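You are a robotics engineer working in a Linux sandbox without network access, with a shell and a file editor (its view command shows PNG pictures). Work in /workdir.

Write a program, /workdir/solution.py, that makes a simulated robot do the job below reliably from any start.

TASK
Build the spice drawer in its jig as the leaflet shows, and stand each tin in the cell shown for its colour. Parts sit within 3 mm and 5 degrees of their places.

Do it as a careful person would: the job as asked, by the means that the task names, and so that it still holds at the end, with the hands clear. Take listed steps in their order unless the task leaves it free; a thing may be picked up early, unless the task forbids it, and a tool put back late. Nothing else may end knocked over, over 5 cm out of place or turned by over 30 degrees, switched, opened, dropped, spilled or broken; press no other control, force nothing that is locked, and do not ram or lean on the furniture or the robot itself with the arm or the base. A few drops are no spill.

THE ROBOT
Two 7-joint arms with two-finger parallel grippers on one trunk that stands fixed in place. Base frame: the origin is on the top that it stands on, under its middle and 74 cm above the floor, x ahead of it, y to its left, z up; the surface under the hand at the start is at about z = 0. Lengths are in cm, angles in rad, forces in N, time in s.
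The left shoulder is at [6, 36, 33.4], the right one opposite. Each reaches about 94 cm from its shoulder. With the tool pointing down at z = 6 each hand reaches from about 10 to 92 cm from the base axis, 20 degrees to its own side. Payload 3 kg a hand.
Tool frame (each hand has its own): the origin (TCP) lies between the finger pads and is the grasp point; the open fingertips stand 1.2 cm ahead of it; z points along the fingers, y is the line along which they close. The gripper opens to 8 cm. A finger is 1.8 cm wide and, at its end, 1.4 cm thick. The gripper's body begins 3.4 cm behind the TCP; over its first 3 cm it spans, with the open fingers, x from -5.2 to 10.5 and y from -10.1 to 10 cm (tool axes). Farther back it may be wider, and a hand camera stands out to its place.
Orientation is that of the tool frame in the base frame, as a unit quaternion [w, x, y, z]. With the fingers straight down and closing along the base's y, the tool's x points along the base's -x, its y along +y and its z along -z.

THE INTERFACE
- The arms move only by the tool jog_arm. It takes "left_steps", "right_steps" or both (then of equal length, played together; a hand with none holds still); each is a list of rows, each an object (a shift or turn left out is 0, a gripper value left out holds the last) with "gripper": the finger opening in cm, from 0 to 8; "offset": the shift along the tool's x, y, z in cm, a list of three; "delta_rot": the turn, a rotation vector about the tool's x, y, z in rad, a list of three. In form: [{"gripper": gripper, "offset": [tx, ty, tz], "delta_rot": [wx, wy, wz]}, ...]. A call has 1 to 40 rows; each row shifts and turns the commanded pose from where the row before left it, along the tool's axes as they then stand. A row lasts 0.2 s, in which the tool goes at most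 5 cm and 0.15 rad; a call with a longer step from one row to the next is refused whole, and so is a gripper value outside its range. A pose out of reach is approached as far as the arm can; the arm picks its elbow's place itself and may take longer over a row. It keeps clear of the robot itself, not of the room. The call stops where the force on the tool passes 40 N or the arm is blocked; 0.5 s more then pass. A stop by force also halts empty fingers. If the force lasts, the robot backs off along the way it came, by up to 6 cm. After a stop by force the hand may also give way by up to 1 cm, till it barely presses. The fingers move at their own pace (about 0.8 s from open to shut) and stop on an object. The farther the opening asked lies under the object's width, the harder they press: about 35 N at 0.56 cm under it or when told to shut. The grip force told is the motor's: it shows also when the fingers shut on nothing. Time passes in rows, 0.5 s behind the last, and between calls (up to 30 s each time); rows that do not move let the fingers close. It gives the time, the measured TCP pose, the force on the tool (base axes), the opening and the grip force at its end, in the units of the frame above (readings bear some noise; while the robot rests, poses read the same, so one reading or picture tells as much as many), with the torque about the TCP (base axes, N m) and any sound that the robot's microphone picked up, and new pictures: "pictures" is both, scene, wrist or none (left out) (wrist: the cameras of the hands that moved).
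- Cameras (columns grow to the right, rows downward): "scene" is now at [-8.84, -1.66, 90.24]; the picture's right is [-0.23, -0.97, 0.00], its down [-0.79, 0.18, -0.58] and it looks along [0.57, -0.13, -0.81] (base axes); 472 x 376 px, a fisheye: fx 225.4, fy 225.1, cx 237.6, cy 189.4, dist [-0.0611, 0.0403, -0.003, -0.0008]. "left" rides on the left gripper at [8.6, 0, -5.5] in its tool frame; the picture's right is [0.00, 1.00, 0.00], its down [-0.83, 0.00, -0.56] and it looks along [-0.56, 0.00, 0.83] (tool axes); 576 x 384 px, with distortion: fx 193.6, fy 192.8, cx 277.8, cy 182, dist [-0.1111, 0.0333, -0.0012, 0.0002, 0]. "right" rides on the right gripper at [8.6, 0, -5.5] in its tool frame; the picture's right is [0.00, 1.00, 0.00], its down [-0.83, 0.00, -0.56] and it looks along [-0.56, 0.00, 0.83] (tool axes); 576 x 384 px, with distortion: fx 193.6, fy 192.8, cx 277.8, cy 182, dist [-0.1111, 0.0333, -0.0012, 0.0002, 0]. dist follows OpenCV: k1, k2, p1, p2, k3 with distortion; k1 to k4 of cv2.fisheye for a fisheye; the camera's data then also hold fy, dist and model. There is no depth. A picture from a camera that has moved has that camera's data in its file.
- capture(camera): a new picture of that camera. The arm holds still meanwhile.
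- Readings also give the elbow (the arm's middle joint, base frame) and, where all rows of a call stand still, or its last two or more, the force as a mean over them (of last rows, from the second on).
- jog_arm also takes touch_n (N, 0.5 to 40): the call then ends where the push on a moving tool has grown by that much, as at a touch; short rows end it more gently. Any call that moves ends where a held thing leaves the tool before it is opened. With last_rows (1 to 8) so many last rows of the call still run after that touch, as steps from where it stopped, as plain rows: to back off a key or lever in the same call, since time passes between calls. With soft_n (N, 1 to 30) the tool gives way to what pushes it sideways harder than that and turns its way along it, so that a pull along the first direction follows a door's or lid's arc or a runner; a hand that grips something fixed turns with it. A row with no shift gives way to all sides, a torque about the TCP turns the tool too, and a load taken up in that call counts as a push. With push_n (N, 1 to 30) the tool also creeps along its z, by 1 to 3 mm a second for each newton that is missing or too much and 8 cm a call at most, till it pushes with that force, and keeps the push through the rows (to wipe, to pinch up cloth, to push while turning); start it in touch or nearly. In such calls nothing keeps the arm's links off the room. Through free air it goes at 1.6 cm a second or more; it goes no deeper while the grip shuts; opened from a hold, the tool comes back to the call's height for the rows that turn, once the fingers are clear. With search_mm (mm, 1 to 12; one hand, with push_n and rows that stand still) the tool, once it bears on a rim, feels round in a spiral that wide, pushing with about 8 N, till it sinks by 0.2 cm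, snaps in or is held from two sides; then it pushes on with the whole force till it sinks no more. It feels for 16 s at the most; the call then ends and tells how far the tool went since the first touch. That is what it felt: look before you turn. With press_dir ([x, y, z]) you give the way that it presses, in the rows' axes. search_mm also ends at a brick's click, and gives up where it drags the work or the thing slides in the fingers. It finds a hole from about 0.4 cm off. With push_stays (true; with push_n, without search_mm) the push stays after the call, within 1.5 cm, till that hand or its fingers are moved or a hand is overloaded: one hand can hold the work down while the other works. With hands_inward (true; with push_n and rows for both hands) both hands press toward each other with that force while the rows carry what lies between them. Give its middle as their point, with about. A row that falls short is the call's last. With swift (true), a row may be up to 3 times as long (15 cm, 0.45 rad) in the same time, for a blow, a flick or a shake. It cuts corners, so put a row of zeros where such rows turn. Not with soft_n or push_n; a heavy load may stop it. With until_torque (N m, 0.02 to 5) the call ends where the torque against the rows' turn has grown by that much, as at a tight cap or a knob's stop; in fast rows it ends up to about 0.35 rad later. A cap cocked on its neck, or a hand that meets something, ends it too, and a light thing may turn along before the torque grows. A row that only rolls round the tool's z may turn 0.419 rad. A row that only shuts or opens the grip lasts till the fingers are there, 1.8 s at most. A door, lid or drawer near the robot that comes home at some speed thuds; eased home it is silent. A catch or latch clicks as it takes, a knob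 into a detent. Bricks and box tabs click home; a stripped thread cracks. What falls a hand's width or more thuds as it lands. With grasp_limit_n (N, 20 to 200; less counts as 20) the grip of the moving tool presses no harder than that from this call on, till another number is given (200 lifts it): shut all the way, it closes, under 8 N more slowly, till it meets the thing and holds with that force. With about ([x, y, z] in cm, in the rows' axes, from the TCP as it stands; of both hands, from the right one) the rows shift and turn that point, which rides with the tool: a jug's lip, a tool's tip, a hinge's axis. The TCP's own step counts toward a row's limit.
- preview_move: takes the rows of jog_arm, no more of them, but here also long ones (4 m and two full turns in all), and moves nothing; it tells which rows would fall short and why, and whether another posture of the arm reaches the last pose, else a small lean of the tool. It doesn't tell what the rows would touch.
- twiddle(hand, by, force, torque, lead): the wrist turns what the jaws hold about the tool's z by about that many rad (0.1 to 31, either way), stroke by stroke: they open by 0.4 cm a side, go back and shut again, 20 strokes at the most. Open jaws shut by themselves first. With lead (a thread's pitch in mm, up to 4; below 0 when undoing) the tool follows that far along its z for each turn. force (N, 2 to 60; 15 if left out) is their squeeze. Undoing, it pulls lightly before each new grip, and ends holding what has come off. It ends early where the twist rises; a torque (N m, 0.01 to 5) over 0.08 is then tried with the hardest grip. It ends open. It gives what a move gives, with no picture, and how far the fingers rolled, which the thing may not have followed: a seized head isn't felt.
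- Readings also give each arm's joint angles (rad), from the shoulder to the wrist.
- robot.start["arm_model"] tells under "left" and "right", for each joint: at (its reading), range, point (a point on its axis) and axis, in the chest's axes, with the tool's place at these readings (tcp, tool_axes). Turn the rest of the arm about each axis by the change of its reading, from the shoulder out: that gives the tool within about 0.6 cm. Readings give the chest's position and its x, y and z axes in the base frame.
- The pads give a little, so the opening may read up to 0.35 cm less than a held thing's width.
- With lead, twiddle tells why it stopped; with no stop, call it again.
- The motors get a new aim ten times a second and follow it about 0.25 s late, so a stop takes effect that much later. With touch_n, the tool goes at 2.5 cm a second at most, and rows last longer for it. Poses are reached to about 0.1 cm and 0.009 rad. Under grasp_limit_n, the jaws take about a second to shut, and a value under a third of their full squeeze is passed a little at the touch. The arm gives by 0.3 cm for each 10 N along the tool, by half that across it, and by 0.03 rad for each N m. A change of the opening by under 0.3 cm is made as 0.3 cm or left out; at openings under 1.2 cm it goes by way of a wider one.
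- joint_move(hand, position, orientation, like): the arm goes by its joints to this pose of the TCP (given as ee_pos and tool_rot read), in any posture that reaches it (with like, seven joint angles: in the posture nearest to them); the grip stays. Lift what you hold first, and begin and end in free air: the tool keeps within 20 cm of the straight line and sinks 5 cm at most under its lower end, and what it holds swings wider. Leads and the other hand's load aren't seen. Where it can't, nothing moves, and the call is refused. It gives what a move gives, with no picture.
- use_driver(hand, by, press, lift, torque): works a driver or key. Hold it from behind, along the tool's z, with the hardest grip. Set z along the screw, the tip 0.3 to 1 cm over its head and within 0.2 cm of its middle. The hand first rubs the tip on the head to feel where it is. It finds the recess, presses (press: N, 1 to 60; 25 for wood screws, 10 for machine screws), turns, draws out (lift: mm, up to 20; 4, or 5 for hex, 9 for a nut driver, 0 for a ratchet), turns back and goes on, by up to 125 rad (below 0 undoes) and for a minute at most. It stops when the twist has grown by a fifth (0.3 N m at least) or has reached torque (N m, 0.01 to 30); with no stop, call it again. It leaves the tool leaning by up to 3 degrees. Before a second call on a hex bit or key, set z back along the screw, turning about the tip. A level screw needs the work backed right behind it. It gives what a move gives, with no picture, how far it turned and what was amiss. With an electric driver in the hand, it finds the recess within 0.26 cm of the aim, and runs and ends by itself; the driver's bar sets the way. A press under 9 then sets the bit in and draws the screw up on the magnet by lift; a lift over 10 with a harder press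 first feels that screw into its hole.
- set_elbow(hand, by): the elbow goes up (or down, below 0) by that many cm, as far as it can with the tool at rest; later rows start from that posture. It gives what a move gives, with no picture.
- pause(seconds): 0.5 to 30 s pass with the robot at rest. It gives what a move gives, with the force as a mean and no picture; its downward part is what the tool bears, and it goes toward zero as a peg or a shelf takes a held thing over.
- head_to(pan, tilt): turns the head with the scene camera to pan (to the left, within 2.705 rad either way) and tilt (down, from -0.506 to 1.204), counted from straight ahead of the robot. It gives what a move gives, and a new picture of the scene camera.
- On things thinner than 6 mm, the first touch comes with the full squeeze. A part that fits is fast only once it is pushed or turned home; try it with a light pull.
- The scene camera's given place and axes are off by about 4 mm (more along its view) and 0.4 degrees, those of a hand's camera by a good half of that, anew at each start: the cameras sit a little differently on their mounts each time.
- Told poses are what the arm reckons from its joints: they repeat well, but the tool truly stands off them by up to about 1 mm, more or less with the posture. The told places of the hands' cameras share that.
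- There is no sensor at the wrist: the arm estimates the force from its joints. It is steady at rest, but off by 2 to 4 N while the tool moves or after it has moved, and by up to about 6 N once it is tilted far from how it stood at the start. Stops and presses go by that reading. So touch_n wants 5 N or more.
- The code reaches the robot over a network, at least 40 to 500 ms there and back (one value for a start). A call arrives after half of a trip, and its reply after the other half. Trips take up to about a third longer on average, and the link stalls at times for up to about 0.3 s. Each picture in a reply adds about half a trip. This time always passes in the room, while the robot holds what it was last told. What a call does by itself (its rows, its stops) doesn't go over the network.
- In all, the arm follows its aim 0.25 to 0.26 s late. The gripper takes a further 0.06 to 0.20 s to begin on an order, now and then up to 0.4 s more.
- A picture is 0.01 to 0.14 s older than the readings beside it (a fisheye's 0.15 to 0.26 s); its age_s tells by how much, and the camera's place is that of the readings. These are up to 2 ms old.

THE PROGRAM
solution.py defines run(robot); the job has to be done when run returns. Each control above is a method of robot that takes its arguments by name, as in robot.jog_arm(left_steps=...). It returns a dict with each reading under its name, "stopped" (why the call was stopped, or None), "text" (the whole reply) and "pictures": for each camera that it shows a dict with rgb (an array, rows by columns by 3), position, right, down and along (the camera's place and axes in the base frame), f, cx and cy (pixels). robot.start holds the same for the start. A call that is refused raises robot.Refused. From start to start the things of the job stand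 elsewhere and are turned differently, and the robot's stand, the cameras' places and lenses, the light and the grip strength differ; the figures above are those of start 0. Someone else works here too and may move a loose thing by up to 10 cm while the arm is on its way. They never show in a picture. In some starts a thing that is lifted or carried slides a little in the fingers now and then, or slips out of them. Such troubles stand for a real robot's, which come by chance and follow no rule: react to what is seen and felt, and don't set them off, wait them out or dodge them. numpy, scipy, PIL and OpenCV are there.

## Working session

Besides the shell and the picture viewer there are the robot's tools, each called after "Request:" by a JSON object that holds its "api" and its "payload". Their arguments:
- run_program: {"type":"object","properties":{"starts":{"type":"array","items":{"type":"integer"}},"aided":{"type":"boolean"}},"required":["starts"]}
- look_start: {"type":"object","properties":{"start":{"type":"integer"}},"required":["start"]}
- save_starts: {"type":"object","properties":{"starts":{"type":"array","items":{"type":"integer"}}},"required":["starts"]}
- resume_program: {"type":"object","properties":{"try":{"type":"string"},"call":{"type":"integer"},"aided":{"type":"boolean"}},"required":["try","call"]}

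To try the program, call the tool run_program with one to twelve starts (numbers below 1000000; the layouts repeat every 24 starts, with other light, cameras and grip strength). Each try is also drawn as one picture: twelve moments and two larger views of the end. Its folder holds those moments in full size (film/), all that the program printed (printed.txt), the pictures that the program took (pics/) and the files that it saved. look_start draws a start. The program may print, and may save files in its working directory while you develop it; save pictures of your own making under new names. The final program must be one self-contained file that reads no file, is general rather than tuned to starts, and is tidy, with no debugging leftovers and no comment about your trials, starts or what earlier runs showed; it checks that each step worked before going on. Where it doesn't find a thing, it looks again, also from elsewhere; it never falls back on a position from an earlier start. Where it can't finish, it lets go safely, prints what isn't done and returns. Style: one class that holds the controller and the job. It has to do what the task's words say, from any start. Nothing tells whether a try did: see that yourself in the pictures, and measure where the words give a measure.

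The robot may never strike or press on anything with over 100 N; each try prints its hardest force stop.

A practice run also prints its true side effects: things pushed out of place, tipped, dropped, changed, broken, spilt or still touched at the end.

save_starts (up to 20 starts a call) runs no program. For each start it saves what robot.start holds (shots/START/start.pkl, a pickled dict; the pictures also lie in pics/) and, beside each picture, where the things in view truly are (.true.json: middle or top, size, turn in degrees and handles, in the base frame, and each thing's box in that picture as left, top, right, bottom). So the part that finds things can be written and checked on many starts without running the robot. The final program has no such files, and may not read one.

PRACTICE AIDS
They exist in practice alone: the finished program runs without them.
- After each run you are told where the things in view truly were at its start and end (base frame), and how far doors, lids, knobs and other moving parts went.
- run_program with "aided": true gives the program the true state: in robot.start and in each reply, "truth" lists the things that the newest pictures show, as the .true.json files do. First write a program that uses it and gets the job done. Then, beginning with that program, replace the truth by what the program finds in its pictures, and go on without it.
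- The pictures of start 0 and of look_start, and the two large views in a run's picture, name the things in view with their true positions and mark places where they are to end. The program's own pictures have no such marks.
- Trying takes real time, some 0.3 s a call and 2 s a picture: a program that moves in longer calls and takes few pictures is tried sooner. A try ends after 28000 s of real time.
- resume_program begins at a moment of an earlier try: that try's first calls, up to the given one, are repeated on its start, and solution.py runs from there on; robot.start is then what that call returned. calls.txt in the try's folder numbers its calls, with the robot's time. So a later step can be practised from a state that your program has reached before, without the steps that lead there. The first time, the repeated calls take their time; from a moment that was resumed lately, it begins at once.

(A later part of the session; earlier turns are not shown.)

```bash
cd /workdir && ls && wc -l src/*.py dev/*.py && cat src/g_job.py
```

```text
dev
mk.sh
pics
runs
shots
solution.py
src
start0
tmp
    53 src/a_head.py
   287 src/b_vision.py
   110 src/c_kit.py
    86 src/d_tins.py
    30 src/e_leaflet.py
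   118 src/f_arms.py
   583 src/g_job.py
    16 dev/c1.py
    63 dev/e1.py
   190 dev/e2.py
   117 dev/e3.py
   151 dev/e4.py
    29 dev/e5.py
    16 dev/e6.py
    36 dev/e7.py
    17 dev/e8.py
    32 dev/e9.py
     5 dev/ed.py
    11 dev/f1.py
    21 dev/f2.py
    20 dev/f3.py
    13 dev/f4.py
    17 dev/f5.py
    23 dev/f6.py
    74 dev/ft.py
    21 dev/g1.py
    33 dev/g2.py
    28 dev/g3.py
    16 dev/g4.py
    32 dev/gather.py
    17 dev/h1.py
    15 dev/h2.py
    25 dev/h3.py
    17 dev/h4.py
    23 dev/k1.py
     6 dev/k2.py
    18 dev/k3.py
     8 dev/k4.py
    13 dev/k5.py
    14 dev/k6.py
    24 dev/k7.py
    11 dev/k8.py
    14 dev/k9.py
    42 dev/kin.py
    67 dev/lib.py
    18 dev/m1.py
    16 dev/m2.py
    23 dev/m3.py
     8 dev/m4.py
    28 dev/m5.py
    10 dev/m6.py
    12 dev/m7.py
    15 dev/mont.py
    42 dev/mv.py
    14 dev/o1.py
    12 dev/o2.py
    19 dev/oracle.py
    13 dev/plot.py
    34 dev/rp.py
    13 dev/s1.py
    10 dev/selfie.py
    10 dev/sh.py
    74 dev/spy.py
     5 dev/tins_only.py
    15 dev/tr.py
    28 dev/viz.py
    22 dev/x1.py
  3003 total


# ---------------------------------------------------------------- the job

SEATED = (0.04, 0.04, 0.02, 0.004, 0.001, 0.002)
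RACKED = (0.3, 0.1, 0.03, 0.02, 0, 0.003)
HELD = (0.12, 0.01, 0.1, 0.001, 0.002, 0.001)
WIDE, LOOSE = 5.6, 4.6
LEANS = (0, -0.3, 0.3, -0.55, 0.55, -0.8, 0.8, -1.05)
NUDGES = [(0, 0), (0, 0), (0.08, 0), (-0.08, 0), (0, 0.08), (0, -0.08)]


class Job:
    def __init__(self, robot):
        self.robot, self.now = robot, robot.start
        self.left, self.right = make_hand(robot.start, 'left'), make_hand(robot.start, 'right')
        self.jig = self.fixtures = self.page = self.discs = None
        self.boards = make_boards()
        self.tins = [Record(name=f'tin for cell {k + 1}', cell=cell, frame=None, tried=[], done=False) for k, cell in enumerate(CELLS)]

    # ------------------------------------------------------------ moving

    def tool(self, hand):
        w, *axis = self.now[hand.name + '_tool_rot']
        return pose(self.now[hand.name + '_ee_pos'], Rotation.from_quat([*axis, w]).as_rotvec())

    def width(self, hand):
        return self.now[hand.name + '_width']

    def jog(self, hand, rows, **options):
        """Play the rows. Tells whether they ran to their end."""
        hand.parked = False
        for first in range(0, len(rows), 40):
            self.now = self.robot.jog_arm(**{hand.name + '_steps': rows[first:first + 40]}, **options)
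            if hand.load and self.width(hand) < 0.3:
                thing, hand.load = hand.load, None
                thing.frame, thing.lost = None, self.tool(hand) @ relative(thing.frame)
                raise RuntimeError(f'the {thing.name} has slipped out of the fingers')
            if self.now['stopped']:
                return False
        return True

    def move(self, hand, *poses, step=4.5, **options):
        return self.jog(hand, rows_through([self.tool(hand), *poses], step), **options)

    def slide(self, hand, by, step=2.0, **options):
        return self.move(hand, shifted(self.tool(hand), by), step=step, **options)

    def to_height(self, hand, z, step=2.0, **options):
        return self.slide(hand, (0, 0, z - self.tool(hand)[2, 3]), step, **options)

    def grip(self, hand, opening):
        self.jog(hand, [{'gripper': float(opening)}])
        return self.width(hand)

    def can_follow(self, hand, poses):
        """Whether the arm reaches the last of these poses and misses those on the way by a trifle at most."""
        poses = [self.tool(hand)] + poses[::-(len(poses) // 41 + 1)][::-1]
        try:
            text = self.robot.preview_move(**{hand.name + '_steps': rows_through(poses, 400, 7)})['text']
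        except self.robot.Refused:
            return False
        miss = re.search(r'fall short: row ([\d, ]+).*?short by ([\d.]+) cm', text)
        if miss and float(miss[2]) < 1.2:
            rows = [int(row) for row in miss[1].split(',')]
            return len(rows) < 3 and all(poses[row][2, 3] > 13 for row in rows) and rows[-1] < len(poses) - 2
        return 'fall short' not in text

    def obstacles(self, *spared):
        """Points on all that is known to stand about, but for the spared things and those in hand."""
        clouds = [column((0, 0, 0), (0, 0, 4), 8), column((0, 0, 0), (-4, 0, 40), 4)]
        clouds += [column((6, y, 0), (6, y, 33), 7) for y in (-36, 36)]
        spared = [id(thing) for thing in (*spared, self.left.load, self.right.load)]
        frames = [self.jig, self.fixtures, self.page] + [t.frame for t in self.boards + self.tins if id(t) not in spared]
        for frame in filter(None, frames):
            clouds.append(carry(world(frame), TIN_SURFACE if frame.shape is TIN else surface(frame.shape.blocks)))
        return np.concatenate(clouds)

    def room(self, hand):
        room = hand_room(self.width(hand))
        if hand.load:
            corners = grid(*bounds(surface(hand.load.frame.shape.blocks, 99)))
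            room = np.r_[room, [bounds(carry(relative(hand.load.frame), corners))]]
        return room

    def way_to(self, hand, goal, height=CRUISE, tries=12, then=()):
        """A clear way to the goal that the arm can follow, and from which it can go on to more poses. Or None."""
        clear = ways(hand, self.tool(hand), goal, self.room(hand), self.obstacles(), height)
        return next((way for way in islice(clear, tries) if self.can_follow(hand, [*way, *then])), None)

    def make_room_for(self, hand):
        other = self.right if hand is self.left else self.left
        if self.jig and not other.parked:
            self.park(other)

    def follow(self, hand, way):
        if not way:
            raise RuntimeError(f'the {hand.name} hand finds no way')
        if not self.move(hand, *way):
            raise RuntimeError(f'the {hand.name} arm was stopped on its way')
        if np.any(np.greater(apart(self.tool(hand), way[-1]), (0.3, 0.02))):
            self.move(hand, way[-1])
        if np.any(np.greater(apart(self.tool(hand), way[-1]), (0.5, 0.04))):
            raise RuntimeError(f'the {hand.name} hand does not get to its goal')

    def travel(self, hand, goal, height=CRUISE):
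        self.make_room_for(hand)
        self.follow(hand, self.way_to(hand, goal, height))

    def park(self, hand):
        self.follow(hand, self.way_to(hand, downward((30, 62 * hand.side, 35), 0.5 * hand.side), 33))
        hand.parked = True

    # ------------------------------------------------------------ looking

    def look(self, hand, error=ARM_JITTER):
        picture = self.robot.capture(camera=hand.name)['pictures'][hand.name]
        tool = make_frame(told_pose(picture) @ inverse(hand.told), play=make_play(error),
                          shape=gripper_shape(max(self.width(hand), 0.1)))
        return make_view(picture, make_frame(hand.mount.local, tool, hand.mount.play), tool)

    def look_from(self, hand, goal, height=CRUISE):
        self.travel(hand, goal, height)
        return self.look(hand, ARM_ERROR)

    def stage(self, views, bodies):
        """Have the views match these bodies; all else that is known to stand about only hides them."""
        things = [t.frame for t in self.boards + self.tins if t is not self.left.load and t is not self.right.load]
        known = [f for f in [self.jig, self.fixtures, self.page] + things if f and not any(f is b for b in bodies)]
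        for view in views:
            view.bodies = [facing(view, body) if body.shape is TIN else body for body in bodies]
            view.screens = known + ([view.tool] if view.tool else [])

    def at_jig(self, x, y, z, yaw=0.0, pitch=0.0):
        return downward((*carry(world(self.jig), (x, y, 0))[:2], z), yaw_of(world(self.jig)) + yaw, pitch)

    def built(self):
        return [self.jig] + [board.frame for board in self.boards if board.done]

    def overview(self, aside=0.0):
        """Views of the whole table: by the head, with both arms out of its way, and by the hands from high up."""
        for hand in (self.right, self.left):
            if not hand.parked:
                self.park(hand)
        picture = self.robot.capture(camera='scene')['pictures']['scene']
        views = [make_view(picture, make_frame(told_pose(picture), play=make_play((0.4, 0.4, 0.5, 0.005, 0.005, 0.005))))]
        for hand, places in ((self.right, [(38, -48), (56, -42), (54, -12), (33, -15)]), (self.left, [(33, 10)])):
            self.grip(hand, 0)
            views += [self.look_from(hand, downward((x - aside / 3, y - aside * hand.side, 33), 0, -0.44), 33)
                      for x, y in places]
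            if hand is self.right:
                self.park(hand)
        return views

    def find_jig(self, views):
        jig = make_frame(pose((30, 5, 0)), play=make_play((1, 1, 0, 0, 0, 0.05)), shape=DRAWER)
        views = [views[0], *views[-2:]]
        self.stage(views, [jig])
        search(views, jig, grid(span(14, 0.6), span(35, 0.6), [0], [0], [0], span(0.18, 0.06)), 1.6)
        search(views[1:], jig, grid(span(2, 0.25), span(2, 0.25), [0], [0], [0], span(0.06, 0.02)))
        fit(views[1:], [jig.play])
        if found_share(jig) < 0.45:
            raise RuntimeError('the jig is not found')
        rebase(jig)
        self.jig, self.fixtures = jig, make_frame(pose(), jig, shape=FIXTURES)
        for board in self.boards:
            self.rack(board, board.racked[0, 3])

    def find_leaflet(self, views):
        foot = make_frame(world(self.jig) @ pose((25, 0, 0)), play=make_play((1, 1, 0, 0, 0, 0.05)))
        self.page = make_frame(pose(turn=(0, PAGE_LEAN, 0)), foot, make_play((0, 0, 0.3, 0, 0.02, 0)), PAGE)
        self.stage(views, [self.page])
        search(views, self.page, grid(span(6, 0.5), span(6, 0.5), [0], [0], [0], span(0.15, 0.025)), 2, foot)
        fit(views, [foot.play, self.page.play], (8, 6, 4, 3, 2))
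        if found_share(self.page) < 0.4:
            raise RuntimeError('the leaflet is not found')

    def read_leaflet(self, views):
        foot = self.page.parent
        close = self.look_from(self.left, downward(carry(world(foot), (-6, -11, 15)), yaw_of(world(foot)), 0.26))
        self.stage(views + [close], [self.page])
        fit(views + [close], [foot.play, self.page.play])
        self.discs = disc_colours(close, self.page)

    def calibrate(self, views):
        """Find how the cameras sit on their mounts from how the drawer looks from several sides."""
        close = []
        for hand, places in ((self.right, [(10, -14, 14, 0.3), (9, -6, 14, 1.57), (12, -8, 20, 0.9, -0.17)]),
                             (self.left, [(10, -14, 14), (9, -2, 14, 0.87), (14, 0, 22, 0, -0.17), (9, 6, 14, -1.57)])):
            self.grip(hand, 8)
            goals = [self.at_jig(*place) for place in places]
            close += [self.look_from(hand, goal) for goal in goals if strain(hand, goal) < 0.9]
        wrists = views[1:] + close
        self.stage(views + close, [self.jig])
        for view in close:
            rebase(self.jig)
            supposed = self.jig.local
            search([view], self.jig, grid(span(0.7, 0.1), span(0.7, 0.1), span(0.4, 0.1), [0], [0], [0]), 1.0)
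            view.tool.play.off[:3] = (supposed - self.jig.local)[:3, 3] @ view.tool.local[:3, :3]
            self.jig.local = supposed
        mounts = [self.left.mount, self.right.mount]
        fit(wrists, [frame.play for frame in [self.jig] + mounts + [view.tool for view in wrists]], (4, 3, 3, 2))
        if found_share(self.jig) < 0.5:
            raise RuntimeError('the drawer does not look as it should')
        fit(views[:1], [views[0].camera.play])
        rebase(self.jig, (0.15, 0.15, 0.07, 0.002, 0.002, 0.004))
        for hand in (self.left, self.right):
            hand.mount = make_frame(relative(hand.mount), play=make_play((0.08, 0.04, 0.04, 0.0015, 0.0015, 0.0015)))

    def find_tins(self, views):
        """Find the tins that aren't in their cells yet, and tell by their colours which is which."""
        wanted = [k for k, tin in enumerate(self.tins) if not tin.done]
        for k in wanted:
            self.tins[k].frame = None
        self.stage(views, [])
        feet, scores = tin_map(views, np.arange(-6, 76, 0.4), np.arange(-68, 40, 0.4))
        for frame, taken in ((self.jig, [(-4, 22, -19, 19, -1, 1), (-8, 23, 19, 46, -1, 1)]),
                             (self.page.parent, [(-1, 18, -22, 22, -1, 1)]),
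                             (make_frame(pose()), [(-9, 8, -7, 7, -1, 1)] + mirrored((-9, 13, 27, 45, -1, 1)))):
            scores[within(carry(inverse(world(frame)), feet), np.reshape(taken, (-1, 3, 2)))] = 0
        guesses = peaks(feet, scores, len(wanted) + 2)
        frames = [make_frame(pose(foot), play=make_play((0.5, 0.5, 0, 0, 0, 0)), shape=TIN) for foot, _ in guesses]
        self.stage(views[1:], frames)
        fit(views[1:], [frame.play for frame in frames])
        merits = [score + found_share(*[v.bodies[k] for v in views[1:]]) / 2 for k, (_, score) in enumerate(guesses)]
        frames = [frames[k] for k in np.argsort(merits)[::-1][:len(wanted)] if merits[k] > 0.55]
        if len(frames) < len(wanted):
            raise RuntimeError('not all tins are found')
        self.stage(views, frames)
        seen = tints([[tin_colour(view, frame) for frame in frames] for view in views])
        shown = tints([self.discs[wanted]])
        for k, choice in zip(wanted, linear_sum_assignment(((shown[:, None] - seen) ** 2).sum(-1))[1]):
            self.tins[k].frame = frames[choice]

    def survey(self):
        views = self.overview()
        self.find_jig(views)
        self.find_leaflet(views)
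        self.calibrate(views)
        self.read_leaflet(views)
        self.find_tins(views)

    # ------------------------------------------------------------ boards

    def rack(self, board, x):
        """Suppose the board to stand upright in its lane, that far along."""
        board.frame = make_frame(pose((x, *board.racked[1:3, 3])), self.jig, make_play(RACKED), board.shape)

    def grip_pose(self, board, along, pitch=0.0):
        T = world(board.frame)
        return downward(carry(T, (along, 0, board.height - 0.6)), yaw_of(T), pitch)

    def sight_racked(self, board, along, pitch=0.0):
        """Hover over a board in the rack and see where it stands. Gives the pose to grip it in."""
        hand = self.left
        self.grip(hand, board.thick + 1.4)
        self.travel(hand, shifted(self.grip_pose(board, along, pitch), (0, 0, 4.5)), 14)
        view, x = self.look(hand), relative(board.frame)[0, 3]
        for reach in (1.5, 10):
            self.rack(board, x)
            self.stage([view], [board.frame])
            search([view], board.frame, grid([0], span(0.25, 0.05), [0], [0], [0], [0]), 1.0)
< truncated lines 341-378 >
..., 3])
        board.marks = top_marks(board, self.hold(hand, board, pose((x, 0, z), (0, np.pi, 0))))
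        self.to_height(hand, 12, 1.5)

    def hold(self, hand, thing, local):
        """Note a thing as held about there in the hand, and measure how it sits. Gives the view of it."""
        thing.frame, hand.load = make_frame(local, play=make_play(HELD), shape=thing.frame.shape), thing
        view = self.look(hand)
        self.sight_held(hand, [view], [])
        return view

    def sight_held(self, hand, views, built):
        """Measure the thing in the hand and what is built in the same pictures."""
        held = hand.load.frame
        self.stage(views, built)
        for view in views:
            view.bodies.append(make_frame(held.local, view.tool, held.play, held.shape))
        fit(views, [frame.play for frame in [held, hand.mount] + built + [view.tool for view in views]], (5, 4, 3, 2))
        return found_share(*[view.bodies[-1] for view in views])

    def sits_level(self, board, view):
        """Whether the board is still level in the fingers. Notes how far it has slid down in them."""
        along, down, tilt = slip_of(board.marks, view)
        if abs(down - board.marks.slid) > 0.15:
            board.frame.local = shifted(board.frame.local, (0, 0, down - board.marks.slid))
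            board.marks.slid = down
        return abs(along) < 0.22 and -0.25 < down < 0.65 and abs(tilt) < (0.035 if board.half > 10 else 0.135)

    def hosts(self, board):
        """The boards in the drawer that this one crosses."""
        return [host for host in self.boards if host.done and abs(host.seated[:3, 0] @ board.seated[:3, 0]) < 0.5]

    def slot_pose(self, board):
        """Where a board has to stand to meet the slots of those that it crosses."""
        nominal, crossings = world(self.jig) @ board.seated, []
        for host in self.hosts(board):
            point = np.array([carry(inverse(board.seated), host.seated[:3, 3])[0], 0, 3])
            moved = inverse(nominal) @ world(host.frame) @ inverse(host.seated) @ board.seated
            crossings.append((point[0], *(carry(moved, point) - point)[:2]))
        if not crossings:
            return nominal
        along, dx, dy = np.transpose(crossings)
        yaw, y = np.polyfit(along, dy, 1)
        return nominal @ pose((dx.mean(), y, 0), (0, 0, yaw))

    def over_slot(self, board, foot, nudge=(0, 0)):
        """The tool pose that holds the board's foot at that height, in line with its slots."""
        return self.slot_pose(board) @ pose((*nudge, foot - FLOOR)) @ inverse(relative(board.frame))

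    def line_up(self, board, foot, nudge, views):
        """Bring the board's foot to that height, in line with its slots. Gives the shift that is still missing, or
        None where the board has moved in the fingers."""
        hand, ends = self.left, grid((-board.half, board.half), [0], [0])
        for tries in range(4):
            views = views + [self.look(hand)]
            if not self.sits_level(board, views[-1]):
                return None
            self.sight_held(hand, views, self.built())
            tool, goal = world(views[-1].tool), self.over_slot(board, foot, nudge)
            miss = carry(goal @ relative(board.frame), ends) - carry(tool @ relative(board.frame), ends)
            if tries == 3 or np.all(np.abs(miss) < (0.08, 0.08, 0.25)):
                return miss.mean(0)
            above = shifted(goal, (0, 0, 0.7))
            self.jog(hand, rows_through([tool, above], 0.7) + rows_through([above, goal], 0.18))

    def enter(self, board, entry, nudge, views):
        """Line the board up over its slots and start it in them. Tells whether it went in level."""
        hand, held = self.left, relative(board.frame)
        miss = self.line_up(board, entry + 0.35, nudge, views)
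        if miss is None:
            return False
        hover = shifted(self.tool(hand), miss * (0.6, 0.6, 1)) @ held
        way = [hover @ pose((x, 0, z), (0, pitch, 0)) @ inverse(held) for x, z, pitch in board.way_in]
        return self.move(hand, *way, step=0.13, touch_n=15) and self.sits_level(board, self.look(hand))

    def insert(self, board, nudge):
        """Lower the board through its slots as far as it goes freely. Tells whether it has entered them all."""
        hand, views = self.left, []
        hover = self.over_slot(board, board.entries[0][0] + 1.2, (board.entries[0][1], 0))
        if board.half > 12:
            self.travel(hand, hover @ pose((7, 0, 0)), 15)
            views = [self.look(hand)]
            self.move(hand, hover)
        else:
            self.travel(hand, hover, 15)
        for k, (entry, shift) in enumerate(board.entries):
            if k and not self.to_height(hand, self.over_slot(board, entry + 0.35)[2, 3], 0.2, touch_n=12):
                return False
            if not self.enter(board, entry, np.add(nudge, (shift, 0)), views):
                return False
        self.to_height(hand, self.over_slot(board, FLOOR + board.drop)[2, 3], 0.2, touch_n=12)
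        return True

    def put_back(self, board):
        """Stand the held board in its lane again, which levels it."""
        hand = self.left
        self.to_height(hand, 17, 0.4)
        self.travel(hand, shifted(board.taken, (0, 0, 6.5)))
        self.slide(hand, (0, 0, -6.7), 0.25, touch_n=12)
        self.let_go(board, board.lane)

    def let_go(self, board, frame):
        self.left.load, board.frame = None, frame
        self.grip(self.left, board.thick + 1.2)
        self.to_height(self.left, 11)

    def press_home(self, board):
        """Press on a board with shut fingers, and feel whether its top is down where it belongs."""
        hand = self.left
        top = self.grip_pose(board, board.grip) @ pose((0, 0, -1.8))
        self.grip(hand, 0)
        if apart(self.tool(hand), top)[0] > 6 or apart(self.tool(hand), top)[1] > 0.1:
            self.travel(hand, shifted(top, (0, 0, 5)), 12)
        self.move(hand, shifted(top, (0, 0, 3)), step=1, touch_n=12)
        for force in (12, 28):
            self.to_height(hand, top[2, 3] - force / 20, 0.25, touch_n=force)
            seated = self.tool(hand)[2, 3] < top[2, 3] + 0.25
            if seated:
                break
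        self.to_height(hand, 11)
        if not seated:
            raise RuntimeError(f'the {board.name} does not sit in its place')

    def mount_board(self, board):
        for nudge in NUDGES:
            self.take_board(board)
            if self.insert(board, nudge):
                self.let_go(board, make_frame(board.seated, self.jig, make_play(SEATED), board.shape))
                self.press_home(board)
                board.done = True
                return
            self.put_back(board)
            for host in self.hosts(board):
                self.press_home(host)
        raise RuntimeError(f'the {board.name} does not go into its slots')

    # ------------------------------------------------------------ tins

    def tin_grips(self, hand, tin, foot, pitch, most=1.15):
        """The poses with that lean in which the hand has room for a tin that stands there, the easiest first."""
        opening, gap = (LOOSE, 0.1) if foot[2] > FLOOR / 2 else (WIDE, 0.5)
        cloud, room = self.obstacles(tin), hand_room(opening)
        cap = np.add(foot, (0, 0, 5.4 + 1.2 * np.cos(pitch) + 0.9 * np.sin(abs(pitch))))
        grips = sorted((downward(cap, yaw, pitch) for yaw in np.arange(36) * np.pi / 18), key=lambda T: strain(hand, T))
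        return (grip for grip in grips if strain(hand, grip) < most
                and all(clearance(cloud, room, shifted(grip, (0, 0, up))) > gap for up in (0, 2, 5, 10)))

    def go_to_tin(self, tin):
        """Bring a hand over the tin, if possible so that the same grip will do in the cell. Gives hand and grip."""
        for direct, most in ((True, 0.35), (True, 0.6), (False, 0.6), (False, 1.15)):
            for pitch, hand in product(LEANS, sorted((self.right, self.left), key=lambda h: h.parked)):
                if direct and next(self.tin_grips(hand, tin, self.cell_of(tin), pitch, most), None) is None:
                    continue
                for grip in islice(self.tin_grips(hand, tin, world(tin.frame)[:3, 3], pitch, most), 6):
                    if all(name != hand.name or max(apart(grip, T)) > 0.1 for name, T in tin.tried):
                        tin.tried.append((hand.name, grip))
                        self.make_room_for(hand)
                        way = self.way_to(hand, shifted(grip, (0, 0, 5)), tries=2, then=[grip])
                        if way:
                            self.grip(hand, WIDE)
                            self.follow(hand, way)
                            return hand, grip
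        tin.tried.clear()
        return None

    def free_spots(self, tin):
        """Places on the table beside the jig from which an upright hand can take the tin on to its cell."""
        spots = carry(world(self.jig), grid(np.arange(-6, 22, 2), np.arange(-50, -24, 2), [0]))
        gaps = cKDTree(self.obstacles()[:, :2]).query(spots[:, :2])[0]
        hands = [h for h in (self.right, self.left) if strain(h, from_polar(h, *polar(h, pose(self.cell_of(tin)))[:2], 7, 0, 0)) < 0.7]
        return [spots[k] for k in np.argsort(-gaps) if gaps[k] > 4.5 and
                any(35 < np.linalg.norm(spots[k, :2] - hand.shoulder) < 72 for hand in hands)][:12]

    def cell_of(self, tin):
        return carry(world(self.jig), (*tin.cell, FLOOR))

    def sight_tin(self, hand, tin, reach=1.6, built=()):
        """Look for the tin about where it is thought to stand. Tells whether it is there."""
        view, (x, y, z) = self.look(hand), world(tin.frame)[:3, 3]
        tin.frame = None
        self.stage([view], [])
        feet = grid(x + span(reach, 0.1), y + span(reach, 0.1), [z])
        scores = np.nan_to_num(tin_scores(view, feet))
        tin.frame = make_frame(pose(feet[scores.argmax()]), play=make_play((0.3, 0.3, 0.05, 0, 0, 0)), shape=TIN)
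        self.stage([view], [tin.frame, *built])
        fit([view], [frame.play for frame in (tin.frame, *built)], (3, 2))
        tin.score = scores.max()
        return scores.max() > 0.3 and found_share(view.bodies[0]) > 0.4

    def take_tin(self, hand, tin, grip):
        expected = world(tin.frame)
        if not self.sight_tin(hand, tin):
            tin.frame, tin.lost = None, expected
            raise RuntimeError(f'the {tin.name} is not where it stood')
        foot = world(tin.frame)[:3, 3]
        grip = shifted(grip, (foot - expected[:3, 3]) * (1, 1, 0))
        self.move(hand, shifted(grip, (0, 0, 2.3)))
        if not self.move(hand, grip, step=0.5, touch_n=10):
            raise RuntimeError(f'the fingers met something at the {tin.name}')
        if abs(self.grip(hand, 0) - 2 * CAP_RADIUS) > 0.35:
            raise RuntimeError(f'the {tin.name} is not between the fingers')
        local = inverse(self.tool(hand)) @ pose(foot, (0, 0, yaw_of(self.tool(hand))))
        local[1, 3] = 0
        tin.frame, hand.load = make_frame(local, shape=TIN), tin

    def carry_tin(self, hand, tin, spots):
        """Carry the held tin over the first of these spots at which this grip will do. Gives that spot."""
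        pitch = polar(hand, self.tool(hand))[4]
        for spot in spots:
            for grip in islice(self.tin_grips(hand, tin, spot, pitch, 0.9), 3):
                way = self.way_to(hand, shifted(grip, (0, 0, 6.5)), 16.5, 6, [grip])
                if way:
                    self.follow(hand, way)
                    return spot
        raise RuntimeError(f'the {tin.name} cannot be carried anywhere')

    def stand_tin(self, hand, tin, spot):
        """Stand the held tin on the spot beneath it: its cell, or one on the table."""
        level = self.tool(hand)
        if spot[2] > FLOOR / 2:
            view = self.look(hand)
            self.stage([view], self.built())
            view.screens.append(make_frame(tin.frame.local, view.tool, shape=TIN))
            fit([view], [frame.play for frame in self.built()])
            spot = self.cell_of(tin)
        goal = shifted(level, spot - (level @ tin.frame.local)[:3, 3])
        self.move(hand, shifted(goal, (0, 0, 6)), step=0.25)
        if self.move(hand, shifted(goal, (0, 0, 1.2)), step=0.5, touch_n=10):
            self.move(hand, shifted(goal, (0, 0, -0.7)), step=0.2, touch_n=7)
        if self.tool(hand)[2, 3] > goal[2, 3] + 1.5:
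            raise RuntimeError(f'the {tin.name} does not come down on its place')
        hand.load, tin.frame = None, make_frame(pose(spot), shape=TIN)
        tin.tried.clear()
        self.grip(hand, LOOSE)
        self.slide(hand, (0, 0, 5), 1.5)

    def centre_tin(self, hand, tin):
        """See that the tin under the hand stands in the middle of its cell, and shift it there if not."""
        for _ in range(4):
            if not self.sight_tin(hand, tin, 0.5, self.built()):
                tin.frame, tin.lost = None, pose(self.cell_of(tin))
                raise RuntimeError(f'the {tin.name} does not stand in its cell')
            miss = (self.cell_of(tin) - world(tin.frame)[:3, 3]) * (1, 1, 0)
            if np.linalg.norm(miss) < 0.2:
                return
            over = shifted(self.tool(hand), (world(tin.frame)[:3, 3] - self.tool(hand)[:3, 3]) * (1, 1, 0))
            self.move(hand, shifted(over, (0, 0, -2.5)), shifted(over, (0, 0, -5)), step=0.7)
            self.grip(hand, 0)
            self.move(hand, *[shifted(self.tool(hand), miss * part + (0, 0, up)) for part, up in
                              ((0, 0.4), (1, 0.6), (1, 0))], step=0.2, touch_n=10)
            self.grip(hand, LOOSE)
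            self.slide(hand, (0, 0, 5), 1.5)

    def move_tin(self, tin, aside=False):
        """Bring the tin one step on: into its cell or, if that can't be or isn't wanted yet, to a free spot."""
        found = self.go_to_tin(tin)
        if not found:
            others = [t for t in self.tins if t is not tin and t.frame and not t.done]
            near = min(others, key=lambda t: apart(world(t.frame), world(tin.frame))[0], default=None)
            if aside or not near or apart(world(near.frame), world(tin.frame))[0] > 14:
                raise RuntimeError(f'no hand can take the {tin.name}')
            return self.move_tin(near, aside=True)
        hand, grip = found
        spots = [self.cell_of(tin)][aside:] + self.free_spots(tin)
        self.take_tin(hand, tin, grip)
        spot = self.carry_tin(hand, tin, spots)
        self.stand_tin(hand, tin, spot)
        if spot[2] > FLOOR / 2:
            self.centre_tin(hand, tin)
            tin.done = True

    # ------------------------------------------------------------ the whole

    def run(self):
        self.survey()
        for board in self.boards:
            self.mount_board(board)
        for tin in self.tins:
            while not tin.done:
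                self.move_tin(tin)


def run(robot):
    Job(robot).run()
```

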